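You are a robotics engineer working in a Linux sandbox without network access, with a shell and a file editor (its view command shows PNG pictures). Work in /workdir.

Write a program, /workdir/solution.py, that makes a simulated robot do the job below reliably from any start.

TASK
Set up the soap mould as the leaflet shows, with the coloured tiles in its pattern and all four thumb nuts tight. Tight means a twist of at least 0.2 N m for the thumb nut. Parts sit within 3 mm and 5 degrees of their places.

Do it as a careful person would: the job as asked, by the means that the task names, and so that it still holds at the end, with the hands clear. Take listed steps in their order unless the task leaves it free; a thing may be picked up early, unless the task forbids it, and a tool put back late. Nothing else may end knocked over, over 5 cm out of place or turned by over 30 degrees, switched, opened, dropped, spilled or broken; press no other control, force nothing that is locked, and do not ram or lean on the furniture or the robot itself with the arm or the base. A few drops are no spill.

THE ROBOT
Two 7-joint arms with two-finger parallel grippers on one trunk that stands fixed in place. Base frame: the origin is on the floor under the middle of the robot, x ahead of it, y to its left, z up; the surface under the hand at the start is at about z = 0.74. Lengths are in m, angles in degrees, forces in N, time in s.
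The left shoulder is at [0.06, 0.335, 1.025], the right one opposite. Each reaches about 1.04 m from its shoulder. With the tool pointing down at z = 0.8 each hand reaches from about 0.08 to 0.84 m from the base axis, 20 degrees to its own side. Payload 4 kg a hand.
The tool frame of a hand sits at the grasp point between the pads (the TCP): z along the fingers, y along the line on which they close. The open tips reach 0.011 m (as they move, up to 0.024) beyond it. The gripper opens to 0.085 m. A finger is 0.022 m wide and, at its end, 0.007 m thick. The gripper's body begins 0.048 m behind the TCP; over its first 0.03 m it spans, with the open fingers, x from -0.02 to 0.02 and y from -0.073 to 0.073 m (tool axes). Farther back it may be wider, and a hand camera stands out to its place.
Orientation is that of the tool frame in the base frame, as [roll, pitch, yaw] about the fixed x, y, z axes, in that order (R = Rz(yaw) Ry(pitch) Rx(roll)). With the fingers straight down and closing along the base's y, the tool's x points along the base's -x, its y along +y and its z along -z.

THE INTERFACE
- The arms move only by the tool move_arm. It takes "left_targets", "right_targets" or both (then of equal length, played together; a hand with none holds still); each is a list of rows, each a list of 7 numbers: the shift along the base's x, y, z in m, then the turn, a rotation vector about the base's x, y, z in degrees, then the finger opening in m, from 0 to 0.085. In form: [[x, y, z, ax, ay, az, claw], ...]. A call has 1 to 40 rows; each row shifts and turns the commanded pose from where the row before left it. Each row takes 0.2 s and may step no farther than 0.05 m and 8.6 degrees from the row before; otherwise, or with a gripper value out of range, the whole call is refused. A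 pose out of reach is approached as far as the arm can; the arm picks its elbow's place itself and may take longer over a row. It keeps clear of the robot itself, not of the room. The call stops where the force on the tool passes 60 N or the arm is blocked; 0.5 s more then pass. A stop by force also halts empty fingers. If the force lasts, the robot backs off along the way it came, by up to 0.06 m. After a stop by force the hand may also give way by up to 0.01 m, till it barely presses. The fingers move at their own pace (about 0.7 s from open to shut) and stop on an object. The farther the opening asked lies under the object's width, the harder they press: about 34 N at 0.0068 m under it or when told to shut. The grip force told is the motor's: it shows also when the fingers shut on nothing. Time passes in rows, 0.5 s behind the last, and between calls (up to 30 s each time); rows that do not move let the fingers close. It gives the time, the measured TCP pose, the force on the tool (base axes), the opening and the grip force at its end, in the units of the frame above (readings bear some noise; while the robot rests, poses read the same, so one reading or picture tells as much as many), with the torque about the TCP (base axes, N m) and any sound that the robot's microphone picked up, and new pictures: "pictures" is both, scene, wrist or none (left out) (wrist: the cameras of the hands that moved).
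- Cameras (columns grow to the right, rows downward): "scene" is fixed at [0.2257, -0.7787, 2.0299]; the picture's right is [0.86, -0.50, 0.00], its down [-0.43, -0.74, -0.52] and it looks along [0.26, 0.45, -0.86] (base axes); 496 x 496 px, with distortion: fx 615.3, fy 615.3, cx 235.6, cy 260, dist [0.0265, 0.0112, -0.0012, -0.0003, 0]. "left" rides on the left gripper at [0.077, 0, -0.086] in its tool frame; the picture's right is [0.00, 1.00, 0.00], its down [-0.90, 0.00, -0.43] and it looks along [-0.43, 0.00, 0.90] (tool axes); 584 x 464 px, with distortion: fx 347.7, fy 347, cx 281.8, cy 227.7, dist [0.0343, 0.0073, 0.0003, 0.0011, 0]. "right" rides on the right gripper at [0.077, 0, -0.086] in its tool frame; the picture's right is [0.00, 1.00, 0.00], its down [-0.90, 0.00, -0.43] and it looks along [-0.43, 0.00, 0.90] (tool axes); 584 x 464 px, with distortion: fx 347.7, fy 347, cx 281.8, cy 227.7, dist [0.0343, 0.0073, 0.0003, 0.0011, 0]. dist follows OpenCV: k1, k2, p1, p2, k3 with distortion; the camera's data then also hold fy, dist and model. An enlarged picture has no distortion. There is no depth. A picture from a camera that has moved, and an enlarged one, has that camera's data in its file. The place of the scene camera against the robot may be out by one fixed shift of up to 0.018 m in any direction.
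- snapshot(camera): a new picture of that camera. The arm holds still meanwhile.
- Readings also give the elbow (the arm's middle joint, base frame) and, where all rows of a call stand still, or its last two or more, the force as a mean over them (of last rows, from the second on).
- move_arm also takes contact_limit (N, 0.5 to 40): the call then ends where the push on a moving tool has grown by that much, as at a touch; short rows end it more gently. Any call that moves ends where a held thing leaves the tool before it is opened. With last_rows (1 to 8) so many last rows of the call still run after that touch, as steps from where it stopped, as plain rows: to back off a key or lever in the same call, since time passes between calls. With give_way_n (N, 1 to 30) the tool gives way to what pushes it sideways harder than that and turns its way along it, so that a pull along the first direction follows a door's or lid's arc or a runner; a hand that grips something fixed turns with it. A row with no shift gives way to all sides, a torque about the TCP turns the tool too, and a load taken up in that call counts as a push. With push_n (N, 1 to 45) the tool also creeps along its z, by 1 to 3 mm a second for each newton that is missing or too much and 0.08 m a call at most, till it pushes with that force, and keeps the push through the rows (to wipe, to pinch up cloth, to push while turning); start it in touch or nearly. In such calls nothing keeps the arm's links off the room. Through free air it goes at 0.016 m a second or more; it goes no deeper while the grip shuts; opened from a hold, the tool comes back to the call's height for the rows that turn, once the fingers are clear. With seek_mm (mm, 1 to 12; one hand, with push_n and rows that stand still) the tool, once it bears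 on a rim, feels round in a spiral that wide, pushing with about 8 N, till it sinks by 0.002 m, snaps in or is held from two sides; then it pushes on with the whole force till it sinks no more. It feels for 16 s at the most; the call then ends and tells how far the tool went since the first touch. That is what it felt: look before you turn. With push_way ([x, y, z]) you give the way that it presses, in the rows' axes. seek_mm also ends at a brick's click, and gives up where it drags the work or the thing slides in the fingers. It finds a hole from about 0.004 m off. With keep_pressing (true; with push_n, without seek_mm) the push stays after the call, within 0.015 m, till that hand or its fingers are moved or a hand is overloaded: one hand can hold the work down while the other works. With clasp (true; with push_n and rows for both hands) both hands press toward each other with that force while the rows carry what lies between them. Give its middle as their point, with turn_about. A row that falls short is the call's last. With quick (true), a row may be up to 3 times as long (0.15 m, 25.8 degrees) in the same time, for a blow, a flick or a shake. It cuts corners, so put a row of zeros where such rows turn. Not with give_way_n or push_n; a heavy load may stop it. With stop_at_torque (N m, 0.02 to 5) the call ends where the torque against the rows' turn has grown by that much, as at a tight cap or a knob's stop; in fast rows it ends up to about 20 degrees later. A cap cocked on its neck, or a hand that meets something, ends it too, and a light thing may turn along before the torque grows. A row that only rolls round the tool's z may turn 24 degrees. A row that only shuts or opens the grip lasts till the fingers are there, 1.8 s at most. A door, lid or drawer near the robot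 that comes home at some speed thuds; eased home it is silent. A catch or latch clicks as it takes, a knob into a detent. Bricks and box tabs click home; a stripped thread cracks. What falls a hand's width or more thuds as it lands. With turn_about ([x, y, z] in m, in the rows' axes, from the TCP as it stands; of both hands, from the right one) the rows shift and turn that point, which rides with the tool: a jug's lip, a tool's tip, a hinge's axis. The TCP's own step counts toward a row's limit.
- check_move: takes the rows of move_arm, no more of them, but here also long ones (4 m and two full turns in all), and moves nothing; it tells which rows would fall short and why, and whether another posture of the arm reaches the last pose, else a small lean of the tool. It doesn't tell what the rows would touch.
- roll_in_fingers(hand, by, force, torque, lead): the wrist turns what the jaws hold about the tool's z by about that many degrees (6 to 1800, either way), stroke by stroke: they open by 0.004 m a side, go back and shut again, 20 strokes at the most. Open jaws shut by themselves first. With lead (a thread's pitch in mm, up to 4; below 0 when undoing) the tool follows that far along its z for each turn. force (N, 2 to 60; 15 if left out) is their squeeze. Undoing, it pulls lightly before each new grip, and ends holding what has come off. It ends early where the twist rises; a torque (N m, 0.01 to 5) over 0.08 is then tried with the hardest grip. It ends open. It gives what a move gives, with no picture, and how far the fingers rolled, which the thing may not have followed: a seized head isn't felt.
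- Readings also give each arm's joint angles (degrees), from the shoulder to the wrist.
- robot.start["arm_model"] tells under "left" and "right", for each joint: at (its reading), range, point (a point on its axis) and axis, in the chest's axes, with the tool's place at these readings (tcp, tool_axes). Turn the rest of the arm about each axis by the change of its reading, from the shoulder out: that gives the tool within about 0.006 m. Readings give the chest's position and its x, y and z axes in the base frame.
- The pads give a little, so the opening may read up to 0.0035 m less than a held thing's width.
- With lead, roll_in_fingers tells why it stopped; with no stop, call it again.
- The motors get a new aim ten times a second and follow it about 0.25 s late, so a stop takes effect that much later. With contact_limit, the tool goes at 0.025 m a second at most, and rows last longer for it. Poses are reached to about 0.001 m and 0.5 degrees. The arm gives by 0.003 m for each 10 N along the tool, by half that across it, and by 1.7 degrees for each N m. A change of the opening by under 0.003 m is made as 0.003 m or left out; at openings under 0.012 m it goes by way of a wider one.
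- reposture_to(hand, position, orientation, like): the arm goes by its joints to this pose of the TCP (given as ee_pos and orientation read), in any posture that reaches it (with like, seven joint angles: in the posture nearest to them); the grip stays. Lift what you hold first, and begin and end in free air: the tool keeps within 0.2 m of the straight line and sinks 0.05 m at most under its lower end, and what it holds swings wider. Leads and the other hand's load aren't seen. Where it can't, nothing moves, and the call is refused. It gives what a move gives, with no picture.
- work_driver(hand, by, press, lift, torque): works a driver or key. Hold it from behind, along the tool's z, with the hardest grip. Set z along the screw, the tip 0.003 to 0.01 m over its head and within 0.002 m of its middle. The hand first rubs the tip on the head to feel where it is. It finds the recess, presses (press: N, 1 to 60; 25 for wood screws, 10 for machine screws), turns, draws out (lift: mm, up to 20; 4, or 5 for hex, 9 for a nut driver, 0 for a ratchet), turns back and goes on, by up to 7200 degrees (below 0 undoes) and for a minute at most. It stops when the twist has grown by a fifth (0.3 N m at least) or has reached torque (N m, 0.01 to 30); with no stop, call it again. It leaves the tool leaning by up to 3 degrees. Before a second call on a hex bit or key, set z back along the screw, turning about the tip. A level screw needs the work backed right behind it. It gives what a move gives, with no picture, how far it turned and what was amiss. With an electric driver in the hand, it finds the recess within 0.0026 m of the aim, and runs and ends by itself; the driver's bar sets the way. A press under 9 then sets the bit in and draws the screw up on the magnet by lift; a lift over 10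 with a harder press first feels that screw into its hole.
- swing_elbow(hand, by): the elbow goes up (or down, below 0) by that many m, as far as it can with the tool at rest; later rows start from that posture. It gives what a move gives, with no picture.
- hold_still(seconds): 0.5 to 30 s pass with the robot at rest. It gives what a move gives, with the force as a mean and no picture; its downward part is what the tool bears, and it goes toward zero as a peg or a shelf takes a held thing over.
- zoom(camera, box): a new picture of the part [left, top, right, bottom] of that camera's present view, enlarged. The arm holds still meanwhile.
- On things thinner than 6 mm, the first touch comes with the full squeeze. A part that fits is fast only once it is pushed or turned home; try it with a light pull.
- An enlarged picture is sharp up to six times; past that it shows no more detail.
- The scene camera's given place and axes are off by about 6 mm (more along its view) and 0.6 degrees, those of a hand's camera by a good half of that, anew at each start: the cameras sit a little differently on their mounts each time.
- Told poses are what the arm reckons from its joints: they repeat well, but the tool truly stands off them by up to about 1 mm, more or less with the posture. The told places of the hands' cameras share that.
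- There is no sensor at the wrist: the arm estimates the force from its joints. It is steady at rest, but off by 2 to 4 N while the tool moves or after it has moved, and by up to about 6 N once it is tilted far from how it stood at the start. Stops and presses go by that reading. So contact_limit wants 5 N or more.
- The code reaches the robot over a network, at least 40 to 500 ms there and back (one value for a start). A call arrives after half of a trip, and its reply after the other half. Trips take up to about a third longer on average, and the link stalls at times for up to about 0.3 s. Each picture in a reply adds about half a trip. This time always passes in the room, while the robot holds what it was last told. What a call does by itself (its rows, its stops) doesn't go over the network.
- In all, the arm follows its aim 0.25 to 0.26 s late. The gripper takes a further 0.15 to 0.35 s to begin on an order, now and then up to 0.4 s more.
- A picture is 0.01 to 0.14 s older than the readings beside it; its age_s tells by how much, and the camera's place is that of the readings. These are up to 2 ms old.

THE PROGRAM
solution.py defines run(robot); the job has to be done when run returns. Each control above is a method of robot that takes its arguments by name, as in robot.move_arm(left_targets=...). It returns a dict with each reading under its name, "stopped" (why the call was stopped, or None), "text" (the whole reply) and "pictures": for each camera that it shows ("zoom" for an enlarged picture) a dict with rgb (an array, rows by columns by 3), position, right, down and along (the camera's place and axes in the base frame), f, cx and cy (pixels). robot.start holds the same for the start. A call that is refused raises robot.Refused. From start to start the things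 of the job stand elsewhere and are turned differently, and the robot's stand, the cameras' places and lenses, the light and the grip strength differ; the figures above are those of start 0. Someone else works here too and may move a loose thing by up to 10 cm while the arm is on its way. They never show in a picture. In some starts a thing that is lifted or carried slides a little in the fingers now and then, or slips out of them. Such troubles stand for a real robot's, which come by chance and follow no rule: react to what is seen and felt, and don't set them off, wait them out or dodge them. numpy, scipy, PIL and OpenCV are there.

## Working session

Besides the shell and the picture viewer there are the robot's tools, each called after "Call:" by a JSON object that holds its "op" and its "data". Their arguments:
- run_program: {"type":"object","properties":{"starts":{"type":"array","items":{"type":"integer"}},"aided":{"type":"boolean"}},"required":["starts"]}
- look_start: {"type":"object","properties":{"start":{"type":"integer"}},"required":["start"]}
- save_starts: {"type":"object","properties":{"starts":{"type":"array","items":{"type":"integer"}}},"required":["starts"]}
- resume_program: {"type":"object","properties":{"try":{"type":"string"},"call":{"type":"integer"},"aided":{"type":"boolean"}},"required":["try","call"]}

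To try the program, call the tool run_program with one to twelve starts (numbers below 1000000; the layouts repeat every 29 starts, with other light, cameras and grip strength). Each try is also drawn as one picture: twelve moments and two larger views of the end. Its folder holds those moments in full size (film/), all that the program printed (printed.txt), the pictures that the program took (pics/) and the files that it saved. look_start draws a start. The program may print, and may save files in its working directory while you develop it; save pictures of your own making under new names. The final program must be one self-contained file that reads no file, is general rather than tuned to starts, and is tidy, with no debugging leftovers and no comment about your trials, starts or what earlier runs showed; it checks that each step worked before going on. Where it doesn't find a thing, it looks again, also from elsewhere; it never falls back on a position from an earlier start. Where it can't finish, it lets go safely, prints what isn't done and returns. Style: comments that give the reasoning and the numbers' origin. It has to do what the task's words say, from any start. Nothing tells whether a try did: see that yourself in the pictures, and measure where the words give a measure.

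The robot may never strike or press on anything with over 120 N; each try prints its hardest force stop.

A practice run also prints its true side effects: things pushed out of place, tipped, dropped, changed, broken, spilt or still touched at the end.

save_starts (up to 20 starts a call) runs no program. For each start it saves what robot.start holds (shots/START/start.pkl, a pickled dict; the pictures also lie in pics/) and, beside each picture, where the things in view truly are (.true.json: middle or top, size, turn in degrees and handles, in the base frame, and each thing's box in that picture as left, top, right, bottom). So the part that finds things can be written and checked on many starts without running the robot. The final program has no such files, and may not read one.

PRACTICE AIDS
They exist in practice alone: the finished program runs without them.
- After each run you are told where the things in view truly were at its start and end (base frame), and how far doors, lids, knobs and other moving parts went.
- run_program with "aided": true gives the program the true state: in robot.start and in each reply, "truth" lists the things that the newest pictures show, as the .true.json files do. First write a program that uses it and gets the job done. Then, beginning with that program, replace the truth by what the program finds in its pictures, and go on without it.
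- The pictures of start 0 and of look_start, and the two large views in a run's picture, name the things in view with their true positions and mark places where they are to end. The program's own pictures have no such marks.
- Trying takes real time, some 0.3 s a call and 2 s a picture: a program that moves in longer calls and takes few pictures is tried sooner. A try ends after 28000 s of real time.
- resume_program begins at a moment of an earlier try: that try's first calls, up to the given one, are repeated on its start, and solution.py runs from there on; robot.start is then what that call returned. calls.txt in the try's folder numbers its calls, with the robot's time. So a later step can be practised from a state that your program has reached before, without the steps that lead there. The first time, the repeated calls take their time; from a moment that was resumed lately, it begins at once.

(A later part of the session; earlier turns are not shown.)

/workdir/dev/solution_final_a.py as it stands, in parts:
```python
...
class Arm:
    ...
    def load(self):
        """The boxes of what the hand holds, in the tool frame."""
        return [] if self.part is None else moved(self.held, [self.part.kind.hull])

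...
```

Call:
{"op": "run_program", "data": {"starts": [203,204,205,206,207,210,211,213,218,219,220,223]}}

```text
start 203: the program ran to its end; ended at 2015 s after 694 calls; force stops 0; side effects: none; picture: runs/040_start203/film.png
truly, at the start (base frame, m): soap mould base middle [0.583, -0.012, 0.772], turned 167.0 degrees; mould tile middle [0.497, -0.527, 0.749], turned 55.0 degrees; mould tile middle [0.671, -0.603, 0.749], turned -153.0 degrees; mould tile middle [0.742, -0.368, 0.749], turned -177.0 degrees; mould tile middle [0.656, -0.463, 0.749], turned -55.0 degrees; mould tile middle [0.594, -0.214, 0.749], turned -95.0 degrees; mould tile middle [0.84, -0.412, 0.749], turned -33.0 degrees; mould tile middle [0.809, -0.142, 0.749], turned 132.0 degrees; mould tile middle [0.716, -0.186, 0.749], turned 157.0 degrees; grooved side middle [0.539, 0.249, 0.76], turned -102.0 degrees; grooved side middle [0.447, 0.309, 0.76], turned -102.0 degrees; end board middle [0.773, 0.401, 0.76], turned 45.0 degrees; end board middle [0.628, 0.467, 0.76], turned -97.0 degrees; short divider middle [0.704, 0.25, 0.768], turned 0.0 degrees; short divider middle [0.704, 0.208, 0.768], turned 0.0 degrees; short divider middle [0.704, 0.166, 0.768], turned 0.0 degrees
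truly, at the end (base frame, m): soap mould base middle [0.584, 0.024, 0.772], turned 166.0 degrees; mould tile middle [0.644, -0.023, 0.761], turned 166.0 degrees; mould tile middle [0.599, -0.012, 0.761], turned -14.0 degrees; mould tile middle [0.555, -0.001, 0.761], turned -14.0 degrees; mould tile middle [0.658, 0.037, 0.761], turned -14.0 degrees; mould tile middle [0.509, 0.009, 0.761], turned -14.0 degrees; mould tile middle [0.613, 0.048, 0.761], turned 166.0 degrees; mould tile middle [0.569, 0.059, 0.761], turned 167.0 degrees; mould tile middle [0.524, 0.07, 0.761], turned 166.0 degrees; grooved side middle [0.6, 0.092, 0.775], turned -14.0 degrees; grooved side middle [0.567, -0.045, 0.775], turned 166.0 degrees; end board middle [0.49, 0.046, 0.775], turned -14.0 degrees; end board middle [0.676, 0.0, 0.775], turned 166.0 degrees; short divider middle [0.629, 0.013, 0.775], turned -104.0 degrees; short divider middle [0.584, 0.024, 0.775], turned -104.0 degrees; short divider middle [0.539, 0.034, 0.775], turned -104.0 degrees
The mould is set up and its nuts are tight.

start 204: the program ran to its end; ended at 2253 s after 712 calls; force stops 0; side effects: none; picture: runs/040_start204/film.png
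truly, at the start (base frame, m): soap mould base middle [0.683, -0.061, 0.772], turned 88.0 degrees; mould tile middle [0.698, -0.346, 0.749], turned 177.0 degrees; mould tile middle [0.44, -0.438, 0.749], turned 31.0 degrees; mould tile middle [0.843, -0.461, 0.749], turned 12.0 degrees; mould tile middle [0.52, -0.277, 0.749], turned -31.0 degrees; mould tile middle [0.55, -0.468, 0.749], turned 4.0 degrees; mould tile middle [0.542, -0.155, 0.749], turned 3.0 degrees; mould tile middle [0.419, -0.276, 0.749], turned -135.0 degrees; mould tile middle [0.431, -0.196, 0.749], turned -83.0 degrees; grooved side middle [0.494, 0.074, 0.76], turned 90.0 degrees; grooved side middle [0.423, 0.156, 0.76], turned 102.0 degrees; end board middle [0.62, 0.453, 0.76], turned 132.0 degrees; end board middle [0.481, 0.423, 0.76], turned 159.0 degrees; short divider middle [0.647, 0.241, 0.768], turned 3.0 degrees; short divider middle [0.649, 0.199, 0.768], turned 3.0 degrees; short divider middle [0.652, 0.157, 0.768], turned 3.0 degrees
truly, at the end (base frame, m): soap mould base middle [0.625, -0.044, 0.772], turned 87.0 degrees; mould tile middle [0.658, -0.023, 0.761], turned 87.0 degrees; mould tile middle [0.595, -0.02, 0.761], turned -93.0 degrees; mould tile middle [0.654, -0.115, 0.761], turned -93.0 degrees; mould tile middle [0.597, 0.026, 0.761], turned 88.0 degrees; mould tile middle [0.656, -0.069, 0.761], turned -93.0 degrees; mould tile middle [0.593, -0.066, 0.761], turned -93.0 degrees; mould tile middle [0.66, 0.023, 0.761], turned -93.0 degrees; grooved side middle [0.696, -0.048, 0.775], turned -92.0 degrees; grooved side middle [0.555, -0.042, 0.775], turned 87.0 degrees; end board middle [0.622, -0.141, 0.775], turned 87.0 degrees; end board middle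 [0.63, 0.051, 0.775], turned 87.0 degrees; short divider middle [0.627, 0.001, 0.775], turned -3.0 degrees; short divider middle [0.625, -0.045, 0.775], turned -3.0 degrees; short divider middle [0.623, -0.091, 0.775], turned -2.0 degrees; long divider middle [0.625, -0.045, 0.775], turned -92.0 degrees
grooved side at (0, 70) mm on the base: the grooved side does not go in
grooved side at (0, 70) mm on the base: the grooved side does not go in
grooved side at (0, 70) mm on the base: the grooved side does not go in
The mould is set up and its nuts are tight.

start 205: the program ran to its end; ended at 1955 s after 664 calls; force stops 0; side effects: none; picture: runs/040_start205/film.png
truly, at the start (base frame, m): soap mould base middle [0.633, -0.021, 0.772], turned 90.0 degrees; mould tile middle [0.385, -0.065, 0.749], turned 13.0 degrees; mould tile middle [0.472, -0.288, 0.749], turned 71.0 degrees; mould tile middle [0.636, -0.305, 0.749], turned -53.0 degrees; mould tile middle [0.737, -0.413, 0.749], turned 75.0 degrees; mould tile middle [0.501, -0.41, 0.749], turned -100.0 degrees; mould tile middle [0.375, -0.385, 0.749], turned -167.0 degrees; mould tile middle [0.61, -0.512, 0.749], turned -112.0 degrees; mould tile middle [0.603, -0.423, 0.749], turned -31.0 degrees; grooved side middle [0.438, 0.279, 0.76], turned -89.0 degrees; grooved side middle [0.375, 0.303, 0.76], turned 92.0 degrees; end board middle [0.507, 0.465, 0.76], turned -82.0 degrees; end board middle [0.719, 0.207, 0.76], turned -178.0 degrees; short divider middle [0.593, 0.258, 0.768], turned 1.0 degrees; short divider middle [0.594, 0.216, 0.768], turned 1.0 degrees; short divider middle [0.595, 0.174, 0.768], turned 1.0 degrees
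truly, at the end (base frame, m): soap mould base middle [0.633, -0.021, 0.772], turned 90.0 degrees; mould tile middle [0.602, -0.09, 0.761], turned -90.0 degrees; mould tile middle [0.602, -0.044, 0.761], turned 90.0 degrees; mould tile middle [0.664, -0.044, 0.761], turned -90.0 degrees; mould tile middle [0.664, -0.091, 0.761], turned 90.0 degrees; mould tile middle [0.603, 0.048, 0.761], turned -90.0 degrees; mould tile middle [0.603, 0.002, 0.761], turned -90.0 degrees; mould tile middle [0.665, 0.002, 0.761], turned -90.0 degrees; mould tile middle [0.665, 0.047, 0.761], turned -90.0 degrees; grooved side middle [0.704, -0.021, 0.775], turned -90.0 degrees; grooved side middle [0.563, -0.02, 0.775], turned 90.0 degrees; end board middle [0.633, -0.117, 0.775], turned -90.0 degrees; end board middle [0.634, 0.075, 0.775], turned 90.0 degrees; short divider middle [0.634, -0.067, 0.775], turned 0.0 degrees; short divider middle [0.634, -0.021, 0.775], turned 0.0 degrees; short divider middle [0.634, 0.025, 0.775], turned 0.0 degrees
end board at (95, 0) mm on the base: the end board does not go in
The mould is set up and its nuts are tight.

start 206: the program ran to its end; ended at 1903 s after 676 calls; force stops 0; side effects: none; picture: runs/040_start206/film.png
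truly, at the start (base frame, m): soap mould base middle [0.537, 0.015, 0.772], turned 3.0 degrees; mould tile middle [0.474, -0.292, 0.749], turned 134.0 degrees; mould tile middle [0.559, -0.304, 0.749], turned -10.0 degrees; mould tile middle [0.774, -0.479, 0.749], turned 75.0 degrees; mould tile middle [0.743, -0.249, 0.749], turned 71.0 degrees; mould tile middle [0.483, -0.436, 0.749], turned -172.0 degrees; mould tile middle [0.659, -0.297, 0.749], turned 124.0 degrees; mould tile middle [0.582, -0.449, 0.749], turned 42.0 degrees; mould tile middle [0.624, -0.132, 0.749], turned -57.0 degrees; grooved side middle [0.497, 0.263, 0.76], turned -88.0 degrees; grooved side middle [0.439, 0.295, 0.76], turned 89.0 degrees; end board middle [0.536, 0.336, 0.76], turned 177.0 degrees; end board middle [0.755, -0.095, 0.76], turned 175.0 degrees; short divider middle [0.686, 0.255, 0.768], turned -15.0 degrees; short divider middle [0.675, 0.215, 0.768], turned -15.0 degrees; short divider middle [0.664, 0.174, 0.768], turned -15.0 degrees
truly, at the end (base frame, m): soap mould base middle [0.537, 0.015, 0.772], turned 3.0 degrees; mould tile middle [0.467, 0.042, 0.761], turned -177.0 degrees; mould tile middle [0.562, -0.015, 0.761], turned 3.0 degrees; mould tile middle [0.516, -0.017, 0.761], turned -177.0 degrees; mould tile middle [0.47, -0.02, 0.761], turned -177.0 degrees; mould tile middle [0.605, 0.049, 0.761], turned 3.0 degrees; mould tile middle [0.559, 0.047, 0.761], turned -177.0 degrees; mould tile middle [0.512, 0.044, 0.761], turned -177.0 degrees; mould tile middle [0.608, -0.013, 0.761], turned 3.0 degrees; grooved side middle [0.541, -0.055, 0.775], turned -177.0 degrees; grooved side middle [0.533, 0.086, 0.775], turned 3.0 degrees; end board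 middle [0.441, 0.01, 0.775], turned 3.0 degrees; end board middle [0.633, 0.02, 0.775], turned -177.0 degrees; short divider middle [0.583, 0.018, 0.775], turned -87.0 degrees; short divider middle [0.537, 0.015, 0.775], turned -87.0 degrees; short divider middle [0.491, 0.013, 0.775], turned -87.0 degrees
blue tile at (-23, 31) mm on the base: the blue tile could not be gripped: it is not between the fingers
end board at (95, 0) mm on the base: the end board does not go in
The mould is set up and its nuts are tight.

start 207: the program ran to its end; ended at 1990 s after 695 calls; force stops 0; side effects: none; picture: runs/040_start207/film.png
truly, at the start (base frame, m): soap mould base middle [0.632, 0.004, 0.772], turned -73.0 degrees; mould tile middle [0.448, -0.357, 0.749], turned -162.0 degrees; mould tile middle [0.533, -0.404, 0.749], turned 4.0 degrees; mould tile middle [0.727, -0.286, 0.749], turned 168.0 degrees; mould tile middle [0.426, 0.036, 0.749], turned -89.0 degrees; mould tile middle [0.746, -0.405, 0.749], turned -59.0 degrees; mould tile middle [0.429, -0.146, 0.749], turned 125.0 degrees; mould tile middle [0.806, -0.26, 0.749], turned -155.0 degrees; mould tile middle [0.655, -0.496, 0.749], turned -40.0 degrees; grooved side middle [0.508, 0.32, 0.76], turned 92.0 degrees; grooved side middle [0.421, 0.214, 0.76], turned -74.0 degrees; end board middle [0.686, 0.461, 0.765], turned -14.0 degrees; end board middle [0.685, 0.349, 0.768], turned -80.0 degrees; short divider middle [0.693, 0.308, 0.768], turned 10.0 degrees; short divider middle [0.7, 0.266, 0.768], turned 10.0 degrees; short divider middle [0.708, 0.225, 0.768], turned 10.0 degrees
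truly, at the end (base frame, m): soap mould base middle [0.615, -0.013, 0.772], turned -73.0 degrees; mould tile middle [0.605, -0.089, 0.761], turned -73.0 degrees; mould tile middle [0.592, -0.045, 0.761], turned 107.0 degrees; mould tile middle [0.652, -0.027, 0.761], turned 107.0 degrees; mould tile middle [0.565, 0.043, 0.761], turned -73.0 degrees; mould tile middle [0.665, -0.07, 0.761], turned -73.0 degrees; mould tile middle [0.579, -0.001, 0.761], turned 107.0 degrees; mould tile middle [0.638, 0.017, 0.761], turned 107.0 degrees; mould tile middle [0.625, 0.061, 0.761], turned -73.0 degrees; grooved side middle [0.547, -0.034, 0.775], turned 107.0 degrees; grooved side middle [0.683, 0.007, 0.775], turned -73.0 degrees; end board middle [0.588, 0.078, 0.775], turned -73.0 degrees; end board middle [0.643, -0.105, 0.775], turned -73.0 degrees; short divider middle [0.629, -0.058, 0.775], turned 17.0 degrees; short divider middle [0.615, -0.014, 0.775], turned 17.0 degrees; short divider middle [0.602, 0.03, 0.775], turned 17.0 degrees
yellow tile at (69, -31) mm on the base: the yellow tile slipped out of the right hand
thumb nut at (110, 72) mm on the base: the thumb nut slipped out of the right hand
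The mould is set up and its nuts are tight.

start 210: the program ran to its end; ended at 1992 s after 642 calls; force stops 0; side effects: none; picture: runs/040_start210/film.png
truly, at the start (base frame, m): soap mould base middle [0.54, -0.05, 0.772], turned -90.0 degrees; mould tile middle [0.769, -0.323, 0.749], turned -179.0 degrees; mould tile middle [0.705, -0.112, 0.749], turned 168.0 degrees; mould tile middle [0.784, -0.461, 0.749], turned -30.0 degrees; mould tile middle [0.398, -0.238, 0.749], turned -57.0 degrees; mould tile middle [0.56, -0.262, 0.749], turned 32.0 degrees; mould tile middle [0.366, 0.002, 0.749], turned -16.0 degrees; mould tile middle [0.392, -0.549, 0.749], turned 168.0 degrees; mould tile middle [0.515, -0.598, 0.749], turned 96.0 degrees; grooved side middle [0.499, 0.304, 0.76], turned -93.0 degrees; grooved side middle [0.363, 0.185, 0.76], turned 84.0 degrees; end board middle [0.57, 0.45, 0.76], turned 88.0 degrees; end board middle [0.67, 0.286, 0.768], turned -88.0 degrees; short divider middle [0.671, 0.244, 0.768], turned 2.0 degrees; short divider middle [0.672, 0.202, 0.768], turned 2.0 degrees; short divider middle [0.674, 0.16, 0.768], turned 2.0 degrees
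truly, at the end (base frame, m): soap mould base middle [0.54, -0.05, 0.772], turned -90.0 degrees; mould tile middle [0.509, -0.073, 0.761], turned 90.0 degrees; mould tile middle [0.509, -0.027, 0.761], turned -90.0 degrees; mould tile middle [0.51, 0.019, 0.761], turned 90.0 degrees; mould tile middle [0.571, -0.074, 0.761], turned -90.0 degrees; mould tile middle [0.571, -0.028, 0.761], turned -90.0 degrees; mould tile middle [0.572, 0.018, 0.761], turned 90.0 degrees; grooved side middle [0.47, -0.051, 0.775], turned 90.0 degrees; grooved side middle [0.611, -0.051, 0.775], turned -90.0 degrees; end board middle [0.54, 0.045, 0.775], turned 90.0 degrees; end board middle [0.54, -0.146, 0.775], turned -90.0 degrees; short divider middle [0.54, -0.005, 0.775], turned 0.0 degrees; short divider middle [0.54, -0.051, 0.775], turned 0.0 degrees; short divider middle [0.54, -0.097, 0.775], turned 0.0 degrees; long divider middle [0.54, -0.051, 0.775], turned -90.0 degrees; thumb nut middle [0.467, -0.16, 0.802], turned -38.0 degrees
The mould is set up and its nuts are tight.

start 211: the program ran to its end; ended at 1921 s after 617 calls; force stops 0; side effects: none; picture: runs/040_start211/film.png
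truly, at the start (base frame, m): soap mould base middle [0.491, 0.14, 0.772], turned 6.0 degrees; mould tile middle [0.666, -0.362, 0.749], turned -131.0 degrees; mould tile middle [0.701, -0.11, 0.749], turned 67.0 degrees; mould tile middle [0.483, -0.187, 0.749], turned 113.0 degrees; mould tile middle [0.696, 0.158, 0.749], turned 114.0 degrees; mould tile middle [0.469, -0.352, 0.749], turned -13.0 degrees; mould tile middle [0.7, 0.039, 0.749], turned -70.0 degrees; mould tile middle [0.672, -0.202, 0.749], turned -32.0 degrees; mould tile middle [0.532, -0.112, 0.749], turned -66.0 degrees; grooved side middle [0.446, 0.515, 0.76], turned 90.0 degrees; grooved side middle [0.395, 0.437, 0.76], turned -87.0 degrees; end board middle [0.547, 0.554, 0.76], turned 80.0 degrees; end board middle [0.611, 0.42, 0.768], turned -91.0 degrees; short divider middle [0.61, 0.378, 0.768], turned -1.0 degrees; short divider middle [0.609, 0.336, 0.768], turned -1.0 degrees; short divider middle [0.608, 0.294, 0.768], turned -1.0 degrees
truly, at the end (base frame, m): soap mould base middle [0.491, 0.14, 0.772], turned 6.0 degrees; mould tile middle [0.564, 0.116, 0.761], turned 6.0 degrees; mould tile middle [0.518, 0.111, 0.761], turned -174.0 degrees; mould tile middle [0.512, 0.173, 0.761], turned -174.0 degrees; mould tile middle [0.557, 0.178, 0.761], turned 6.0 degrees; mould tile middle [0.426, 0.102, 0.761], turned 6.0 degrees; mould tile middle [0.472, 0.107, 0.761], turned -174.0 degrees; mould tile middle [0.465, 0.169, 0.761], turned 6.0 degrees; mould tile middle [0.42, 0.163, 0.761], turned 6.0 degrees; grooved side middle [0.484, 0.21, 0.775], turned 6.0 degrees; grooved side middle [0.498, 0.07, 0.775], turned -174.0 degrees; end board middle [0.587, 0.149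, 0.775], turned 6.0 degrees; end board middle [0.396, 0.129, 0.775], turned -174.0 degrees; short divider middle [0.537, 0.145, 0.775], turned -84.0 degrees; short divider middle [0.446, 0.136, 0.775], turned -84.0 degrees; short divider middle [0.491, 0.14, 0.775], turned -84.0 degrees
end board at (-95, 0) mm on the base: the end board does not go in
thumb nut at (110, 72) mm on the base: the thumb nut could not be gripped: it is not between the fingers
The mould is set up and its nuts are tight.

start 213: the program ran to its end; ended at 1992 s after 673 calls; force stops 0; side effects: none; picture: runs/040_start213/film.png
truly, at the start (base frame, m): soap mould base middle [0.565, 0.099, 0.772], turned 9.0 degrees; mould tile middle [0.595, -0.36, 0.749], turned -46.0 degrees; mould tile middle [0.38, 0.008, 0.749], turned 2.0 degrees; mould tile middle [0.601, -0.484, 0.749], turned 43.0 degrees; mould tile middle [0.415, -0.228, 0.749], turned -97.0 degrees; mould tile middle [0.385, -0.074, 0.749], turned 157.0 degrees; mould tile middle [0.593, -0.12, 0.749], turned -134.0 degrees; mould tile middle [0.674, -0.06, 0.749], turned 99.0 degrees; mould tile middle [0.47, -0.133, 0.749], turned 17.0 degrees; grooved side middle [0.44, 0.37, 0.76], turned -90.0 degrees; grooved side middle [0.377, 0.364, 0.76], turned -97.0 degrees; end board middle [0.647, 0.537, 0.764], turned -13.0 degrees; end board middle [0.593, 0.429, 0.768], turned -71.0 degrees; short divider middle [0.607, 0.389, 0.768], turned 19.0 degrees; short divider middle [0.62, 0.349, 0.768], turned 19.0 degrees; short divider middle [0.634, 0.31, 0.768], turned 19.0 degrees
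truly, at the end (base frame, m): soap mould base middle [0.565, 0.099, 0.772], turned 9.0 degrees; mould tile middle [0.638, 0.079, 0.761], turned 9.0 degrees; mould tile middle [0.537, 0.126, 0.761], turned 9.0 degrees; mould tile middle [0.547, 0.065, 0.761], turned -171.0 degrees; mould tile middle [0.501, 0.058, 0.761], turned 9.0 degrees; mould tile middle [0.629, 0.141, 0.761], turned -171.0 degrees; mould tile middle [0.582, 0.133, 0.761], turned -171.0 degrees; mould tile middle [0.592, 0.071, 0.761], turned -171.0 degrees; mould tile middle [0.492, 0.119, 0.761], turned 9.0 degrees; grooved side middle [0.575, 0.029, 0.775], turned -171.0 degrees; grooved side middle [0.553, 0.169, 0.775], turned 9.0 degrees; end board middle [0.659, 0.113, 0.775], turned -171.0 degrees; end board middle [0.47, 0.083, 0.775], turned -171.0 degrees; short divider middle [0.518, 0.092, 0.775], turned -81.0 degrees; short divider middle [0.564, 0.099, 0.775], turned -81.0 degrees; short divider middle [0.609, 0.106, 0.775], turned -81.0 degrees
The mould is set up and its nuts are tight.

start 218: the program ran to its end; ended at 1869 s after 641 calls; force stops 0; side effects: none; picture: runs/040_start218/film.png
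truly, at the start (base frame, m): soap mould base middle [0.568, 0.068, 0.772], turned -24.0 degrees; mould tile middle [0.658, -0.278, 0.749], turned -75.0 degrees; mould tile middle [0.542, -0.298, 0.749], turned -77.0 degrees; mould tile middle [0.652, -0.354, 0.749], turned 50.0 degrees; mould tile middle [0.364, -0.057, 0.749], turned -91.0 degrees; mould tile middle [0.632, -0.495, 0.749], turned 160.0 degrees; mould tile middle [0.418, -0.269, 0.749], turned -122.0 degrees; mould tile middle [0.414, -0.181, 0.749], turned 159.0 degrees; mould tile middle [0.398, -0.375, 0.749], turned 11.0 degrees; grooved side middle [0.43, 0.348, 0.76], turned -92.0 degrees; grooved side middle [0.366, 0.461, 0.76], turned 95.0 degrees; end board middle [0.626, 0.531, 0.745], turned 103.0 degrees; end board middle [0.502, 0.32, 0.76], turned -172.0 degrees; short divider middle [0.662, 0.38, 0.768], turned 4.0 degrees; short divider middle [0.665, 0.338, 0.768], turned 4.0 degrees; short divider middle [0.667, 0.296, 0.768], turned 4.0 degrees
truly, at the end (base frame, m): soap mould base middle [0.568, 0.068, 0.772], turned -24.0 degrees; mould tile middle [0.619, 0.012, 0.761], turned -23.0 degrees; mould tile middle [0.56, 0.106, 0.761], turned -24.0 degrees; mould tile middle [0.535, 0.049, 0.761], turned 156.0 degrees; mould tile middle [0.644, 0.068, 0.761], turned 157.0 degrees; mould tile middle [0.493, 0.067, 0.761], turned 156.0 degrees; mould tile middle [0.602, 0.087, 0.761], turned -24.0 degrees; mould tile middle [0.577, 0.031, 0.761], turned 156.0 degrees; mould tile middle [0.518, 0.124, 0.761], turned 156.0 degrees; grooved side middle [0.539, 0.004, 0.775], turned 156.0 degrees; grooved side middle [0.596, 0.133, 0.775], turned -24.0 degrees; end board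 middle [0.656, 0.031, 0.775], turned -24.0 degrees; end board middle [0.48, 0.106, 0.775], turned 156.0 degrees; short divider middle [0.526, 0.086, 0.775], turned -114.0 degrees; short divider middle [0.568, 0.068, 0.775], turned -114.0 degrees; short divider middle [0.61, 0.05, 0.775], turned -114.0 degrees
The mould is set up and its nuts are tight.

start 219: the program ran to its end; ended at 2216 s after 771 calls; force stops 0; side effects: none; picture: runs/040_start219/film.png
truly, at the start (base frame, m): soap mould base middle [0.675, 0.131, 0.772], turned 175.0 degrees; mould tile middle [0.618, -0.442, 0.749], turned -116.0 degrees; mould tile middle [0.724, -0.039, 0.749], turned -119.0 degrees; mould tile middle [0.494, -0.209, 0.749], turned 176.0 degrees; mould tile middle [0.488, -0.298, 0.749], turned 3.0 degrees; mould tile middle [0.798, -0.382, 0.749], turned 83.0 degrees; mould tile middle [0.691, -0.221, 0.749], turned 37.0 degrees; mould tile middle [0.569, -0.102, 0.749], turned -170.0 degrees; mould tile middle [0.868, -0.137, 0.749], turned -44.0 degrees; grooved side middle [0.536, 0.422, 0.76], turned -93.0 degrees; grooved side middle [0.488, 0.522, 0.76], turned 90.0 degrees; end board middle [0.742, 0.511, 0.745], turned -52.0 degrees; end board middle [0.67, 0.586, 0.76], turned -48.0 degrees; short divider middle [0.737, 0.375, 0.768], turned 5.0 degrees; short divider middle [0.741, 0.333, 0.768], turned 5.0 degrees; short divider middle [0.745, 0.291, 0.768], turned 5.0 degrees
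truly, at the end (base frame, m): soap mould base middle [0.604, 0.153, 0.772], turned 177.0 degrees; mould tile middle [0.536, 0.188, 0.761], turned -3.0 degrees; mould tile middle [0.583, 0.185, 0.761], turned 177.0 degrees; mould tile middle [0.58, 0.123, 0.761], turned 177.0 degrees; mould tile middle [0.533, 0.126, 0.761], turned -3.0 degrees; mould tile middle [0.675, 0.181, 0.761], turned -3.0 degrees; mould tile middle [0.629, 0.183, 0.761], turned -3.0 degrees; mould tile middle [0.626, 0.121, 0.761], turned 177.0 degrees; mould tile middle [0.672, 0.119, 0.761], turned -3.0 degrees; grooved side middle [0.601, 0.083, 0.775], turned 177.0 degrees; grooved side middle [0.607, 0.224, 0.775], turned -3.0 degrees; end board middle [0.508, 0.157, 0.775], turned -3.0 degrees; end board middle [0.7, 0.148, 0.775], turned 177.0 degrees; short divider middle [0.65, 0.151, 0.775], turned -93.0 degrees; short divider middle [0.604, 0.153, 0.775], turned -93.0 degrees; short divider middle [0.558, 0.155, 0.775], turned -93.0 degrees
The mould is set up and its nuts are tight.

start 220: the program ran to its end; ended at 2731 s after 944 calls; force stops 0; side effects: none; picture: runs/040_start220/film.png
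truly, at the start (base frame, m): soap mould base middle [0.623, 0.023, 0.772], turned 87.0 degrees; mould tile middle [0.755, -0.291, 0.749], turned 26.0 degrees; mould tile middle [0.737, -0.158, 0.749], turned -89.0 degrees; mould tile middle [0.637, -0.514, 0.749], turned -141.0 degrees; mould tile middle [0.784, 0.119, 0.749], turned -141.0 degrees; mould tile middle [0.599, -0.368, 0.749], turned -161.0 degrees; mould tile middle [0.467, 0.128, 0.749], turned 39.0 degrees; mould tile middle [0.5, -0.447, 0.749], turned -44.0 degrees; mould tile middle [0.848, -0.375, 0.749], turned 111.0 degrees; grooved side middle [0.544, 0.448, 0.76], turned 94.0 degrees; grooved side middle [0.455, 0.336, 0.76], turned 81.0 degrees; end board middle [0.815, 0.448, 0.745], turned -87.0 degrees; end board middle [0.734, 0.488, 0.76], turned 83.0 degrees; short divider middle [0.757, 0.308, 0.768], turned 4.0 degrees; short divider middle [0.76, 0.266, 0.768], turned 4.0 degrees; short divider middle [0.763, 0.224, 0.768], turned 4.0 degrees
truly, at the end (base frame, m): soap mould base middle [0.623, 0.022, 0.772], turned 87.0 degrees; mould tile middle [0.657, 0.09, 0.761], turned 87.0 degrees; mould tile middle [0.655, 0.044, 0.761], turned -93.0 degrees; mould tile middle [0.594, 0.047, 0.761], turned -92.0 degrees; mould tile middle [0.595, 0.092, 0.761], turned -93.0 degrees; mould tile middle [0.651, -0.048, 0.761], turned -93.0 degrees; mould tile middle [0.653, -0.002, 0.761], turned 88.0 degrees; mould tile middle [0.592, 0.0, 0.761], turned -93.0 degrees; mould tile middle [0.589, -0.046, 0.761], turned 87.0 degrees; grooved side middle [0.553, 0.025, 0.775], turned 87.0 degrees; grooved side middle [0.694, 0.019, 0.775], turned -93.0 degrees; end board middle [0.619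, -0.073, 0.775], turned -93.0 degrees; end board middle [0.627, 0.118, 0.775], turned 87.0 degrees; short divider middle [0.625, 0.068, 0.775], turned -3.0 degrees; short divider middle [0.623, 0.022, 0.775], turned -2.0 degrees; short divider middle [0.621, -0.024, 0.775], turned -2.0 degrees
pink tile at (-69, -31) mm on the base: the pink tile slipped out of the left hand
grooved side at (0, 70) mm on the base: the grooved side does not sit right
grooved side at (0, 70) mm on the base: the grooved side does not go in
grooved side at (0, -70) mm on the base: the grooved side does not go in
thumb nut at (-110, 72) mm on the base: the thumb nut could not be gripped: it is not between the fingers
thumb nut at (-110, 72) mm on the base: the thumb nut slipped out of the left hand
thumb nut at (110, 72) mm on the base: the thumb nut slipped out of the right hand
The mould is set up and its nuts are tight.

start 223: the program ran to its end; ended at 2724 s after 855 calls; force stops 0; side effects: none; picture: runs/040_start223/film.png
truly, at the start (base frame, m): soap mould base middle [0.572, 0.044, 0.772], turned -49.0 degrees; mould tile middle [0.681, -0.297, 0.749], turned -36.0 degrees; mould tile middle [0.525, -0.245, 0.749], turned -169.0 degrees; mould tile middle [0.734, -0.434, 0.749], turned 18.0 degrees; mould tile middle [0.551, -0.17, 0.749], turned -106.0 degrees; mould tile middle [0.698, -0.162, 0.749], turned -93.0 degrees; mould tile middle [0.791, 0.041, 0.749], turned -92.0 degrees; mould tile middle [0.77, -0.244, 0.749], turned -135.0 degrees; mould tile middle [0.637, -0.475, 0.749], turned 168.0 degrees; grooved side middle [0.531, 0.353, 0.76], turned -87.0 degrees; grooved side middle [0.477, 0.382, 0.76], turned 83.0 degrees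; end board middle [0.696, 0.558, 0.745], turned -127.0 degrees; end board middle [0.76, 0.18, 0.76], turned 178.0 degrees; short divider middle [0.684, 0.385, 0.768], turned -4.0 degrees; short divider middle [0.681, 0.343, 0.768], turned -4.0 degrees; short divider middle [0.677, 0.301, 0.768], turned -4.0 degrees
truly, at the end (base frame, m): soap mould base middle [0.589, -0.073, 0.772], turned -48.0 degrees; mould tile middle [0.612, -0.144, 0.761], turned -48.0 degrees; mould tile middle [0.581, -0.111, 0.761], turned -49.0 degrees; mould tile middle [0.55, -0.076, 0.761], turned 132.0 degrees; mould tile middle [0.519, -0.042, 0.761], turned -48.0 degrees; mould tile middle [0.658, -0.103, 0.761], turned -48.0 degrees; mould tile middle [0.627, -0.069, 0.761], turned -48.0 degrees; mould tile middle [0.596, -0.035, 0.761], turned -48.0 degrees; mould tile middle [0.566, 0.0, 0.761], turned -48.0 degrees; grooved side middle [0.641, -0.026, 0.775], turned -48.0 degrees; grooved side middle [0.536, -0.12, 0.775], turned 132.0 degrees; end board middle [0.524, -0.002, 0.775], turned 132.0 degrees; end board middle [0.653, -0.144, 0.775], turned -48.0 degrees; short divider middle [0.558, -0.038, 0.775], turned 42.0 degrees; short divider middle [0.589, -0.072, 0.775], turned 42.0 degrees; short divider middle [0.619, -0.106, 0.775], turned 42.0 degrees
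green tile at (23, 31) mm on the base: the green tile slipped out of the right hand
thumb nut at (-110, -72) mm on the base: the nut does not go on
The mould is set up and its nuts are tight.
```

```bash
cd /workdir && md5sum solution.py && cat dev/ends.py && ls runs/040_start203 && ls runs/040_start203/pics | head -12 && ls runs/040_start203/pics | tail -10 && tail -30 runs/040_start203/calls.txt
```

```text
595a91e3c86f8503b62eb585d197941c  solution.py
# ends.py 039 : the mould in the last film frame of each try, and the last hand picture
import sys,glob,cv2,numpy as np
ims=[]
for d in sorted(glob.glob(f'/workdir/runs/{sys.argv[1]}_*')):
    a=cv2.imread(sorted(glob.glob(d+'/film/*.png'))[-1]); first=cv2.imread(sorted(glob.glob(d+'/film/*.png'))[0])
    h=cv2.cvtColor(a,cv2.COLOR_BGR2HSV).astype(float)
    m=cv2.GaussianBlur(((h[...,1]>80)&(h[...,2]>70)&(np.abs(a.astype(int)-first).max(2)>25))*np.abs(cv2.Laplacian(h[...,2],-1)),(0,0),14)
    y,x=np.unravel_index(m.argmax(),m.shape)
    c=cv2.resize(cv2.getRectSubPix(a,(130,130),(float(x),float(y))),(390,390),interpolation=cv2.INTER_CUBIC)
    cv2.putText(c,d.split('start')[-1],(5,25),0,.8,(0,0,255),2); ims.append(c)
while len(ims)%4: ims.append(ims[0]*0)
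cv2.imwrite('/workdir/dev/v/a.png',np.vstack([np.hstack(ims[i:i+4]) for i in range(0,len(ims),4)]))
calls.txt
film
film.png
pics
printed.txt
solution.py
000_left.json
000_left.png
000_right.json
000_right.png
000_scene.json
000_scene.png
005_left.json
005_left.png
008_left.json
008_left.png
010_left.json
010_left.png
746_right.json
746_right.png
750_left.json
750_left.png
752_left.json
752_left.png
754_left.json
754_left.png
757_left.json
757_left.png
665 1956.4 s move_arm
666 1957.6 s move_arm
667 1958.6 s move_arm
668 1959.8 s move_arm
669 1962.8 s move_arm
670 1964.2 s move_arm
671 1966.0 s move_arm
672 1967.4 s move_arm
673 1970.4 s move_arm
674 1971.6 s move_arm
675 1973.4 s move_arm
676 1974.6 s move_arm
677 1977.6 s move_arm
678 1978.8 s move_arm
679 1980.0 s move_arm
680 1980.1 s snapshot
681 1983.7 s move_arm
682 1983.8 s snapshot
683 1989.2 s move_arm
684 1993.2 s move_arm
685 1994.5 s swing_elbow
686 1994.6 s snapshot
687 1996.9 s move_arm
688 1997.0 s snapshot
689 2000.9 s move_arm
690 2001.0 s snapshot
691 2005.2 s move_arm
692 2006.8 s swing_elbow
693 2006.9 s snapshot
694 2014.5 s move_arm
```

```bash
cd /workdir && cat > dev/ends2.py <<'EOF'
# ends2.py 040 : per try, the leaflet picture and two of the closing views
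import sys,glob,cv2,json,numpy as np
rows=[]
for d in sorted(glob.glob(f'/workdir/runs/{sys.argv[1]}_*')):
    ps=sorted(glob.glob(d+'/pics/*.png'),key=lambda p:int(p.split('/')[-1].split('_')[0]))
    lf=None
    for p in ps[3:30]:
        j=json.load(open(p[:-3]+'json'))
        if 'right' in p.split('/')[-1] and j['along'][0]>0.7: lf=p
    a=cv2.imread(lf)
    h=cv2.cvtColor(a,cv2.COLOR_BGR2HSV).astype(float)
    tiles=[a]
    for p in ps[-4:]:
        tiles.append(cv2.imread(p))
    t=np.hstack([tiles[0],tiles[1][:,60:524],tiles[3][:,60:524]])
    cv2.putText(t,d.split('start')[-1],(5,25),0,.8,(0,0,255),2); rows.append(t)
for k in range(0,len(rows),3):
    cv2.imwrite(f'/workdir/dev/v/e{k//3}.png',np.vstack(rows[k:k+3]))
EOF
python dev/ends2.py 040; ls dev/v/e*
```

```text
dev/v/e0.png
dev/v/e1.png
dev/v/e1.txt
dev/v/e2.png
dev/v/e2.txt
dev/v/e3.png
```

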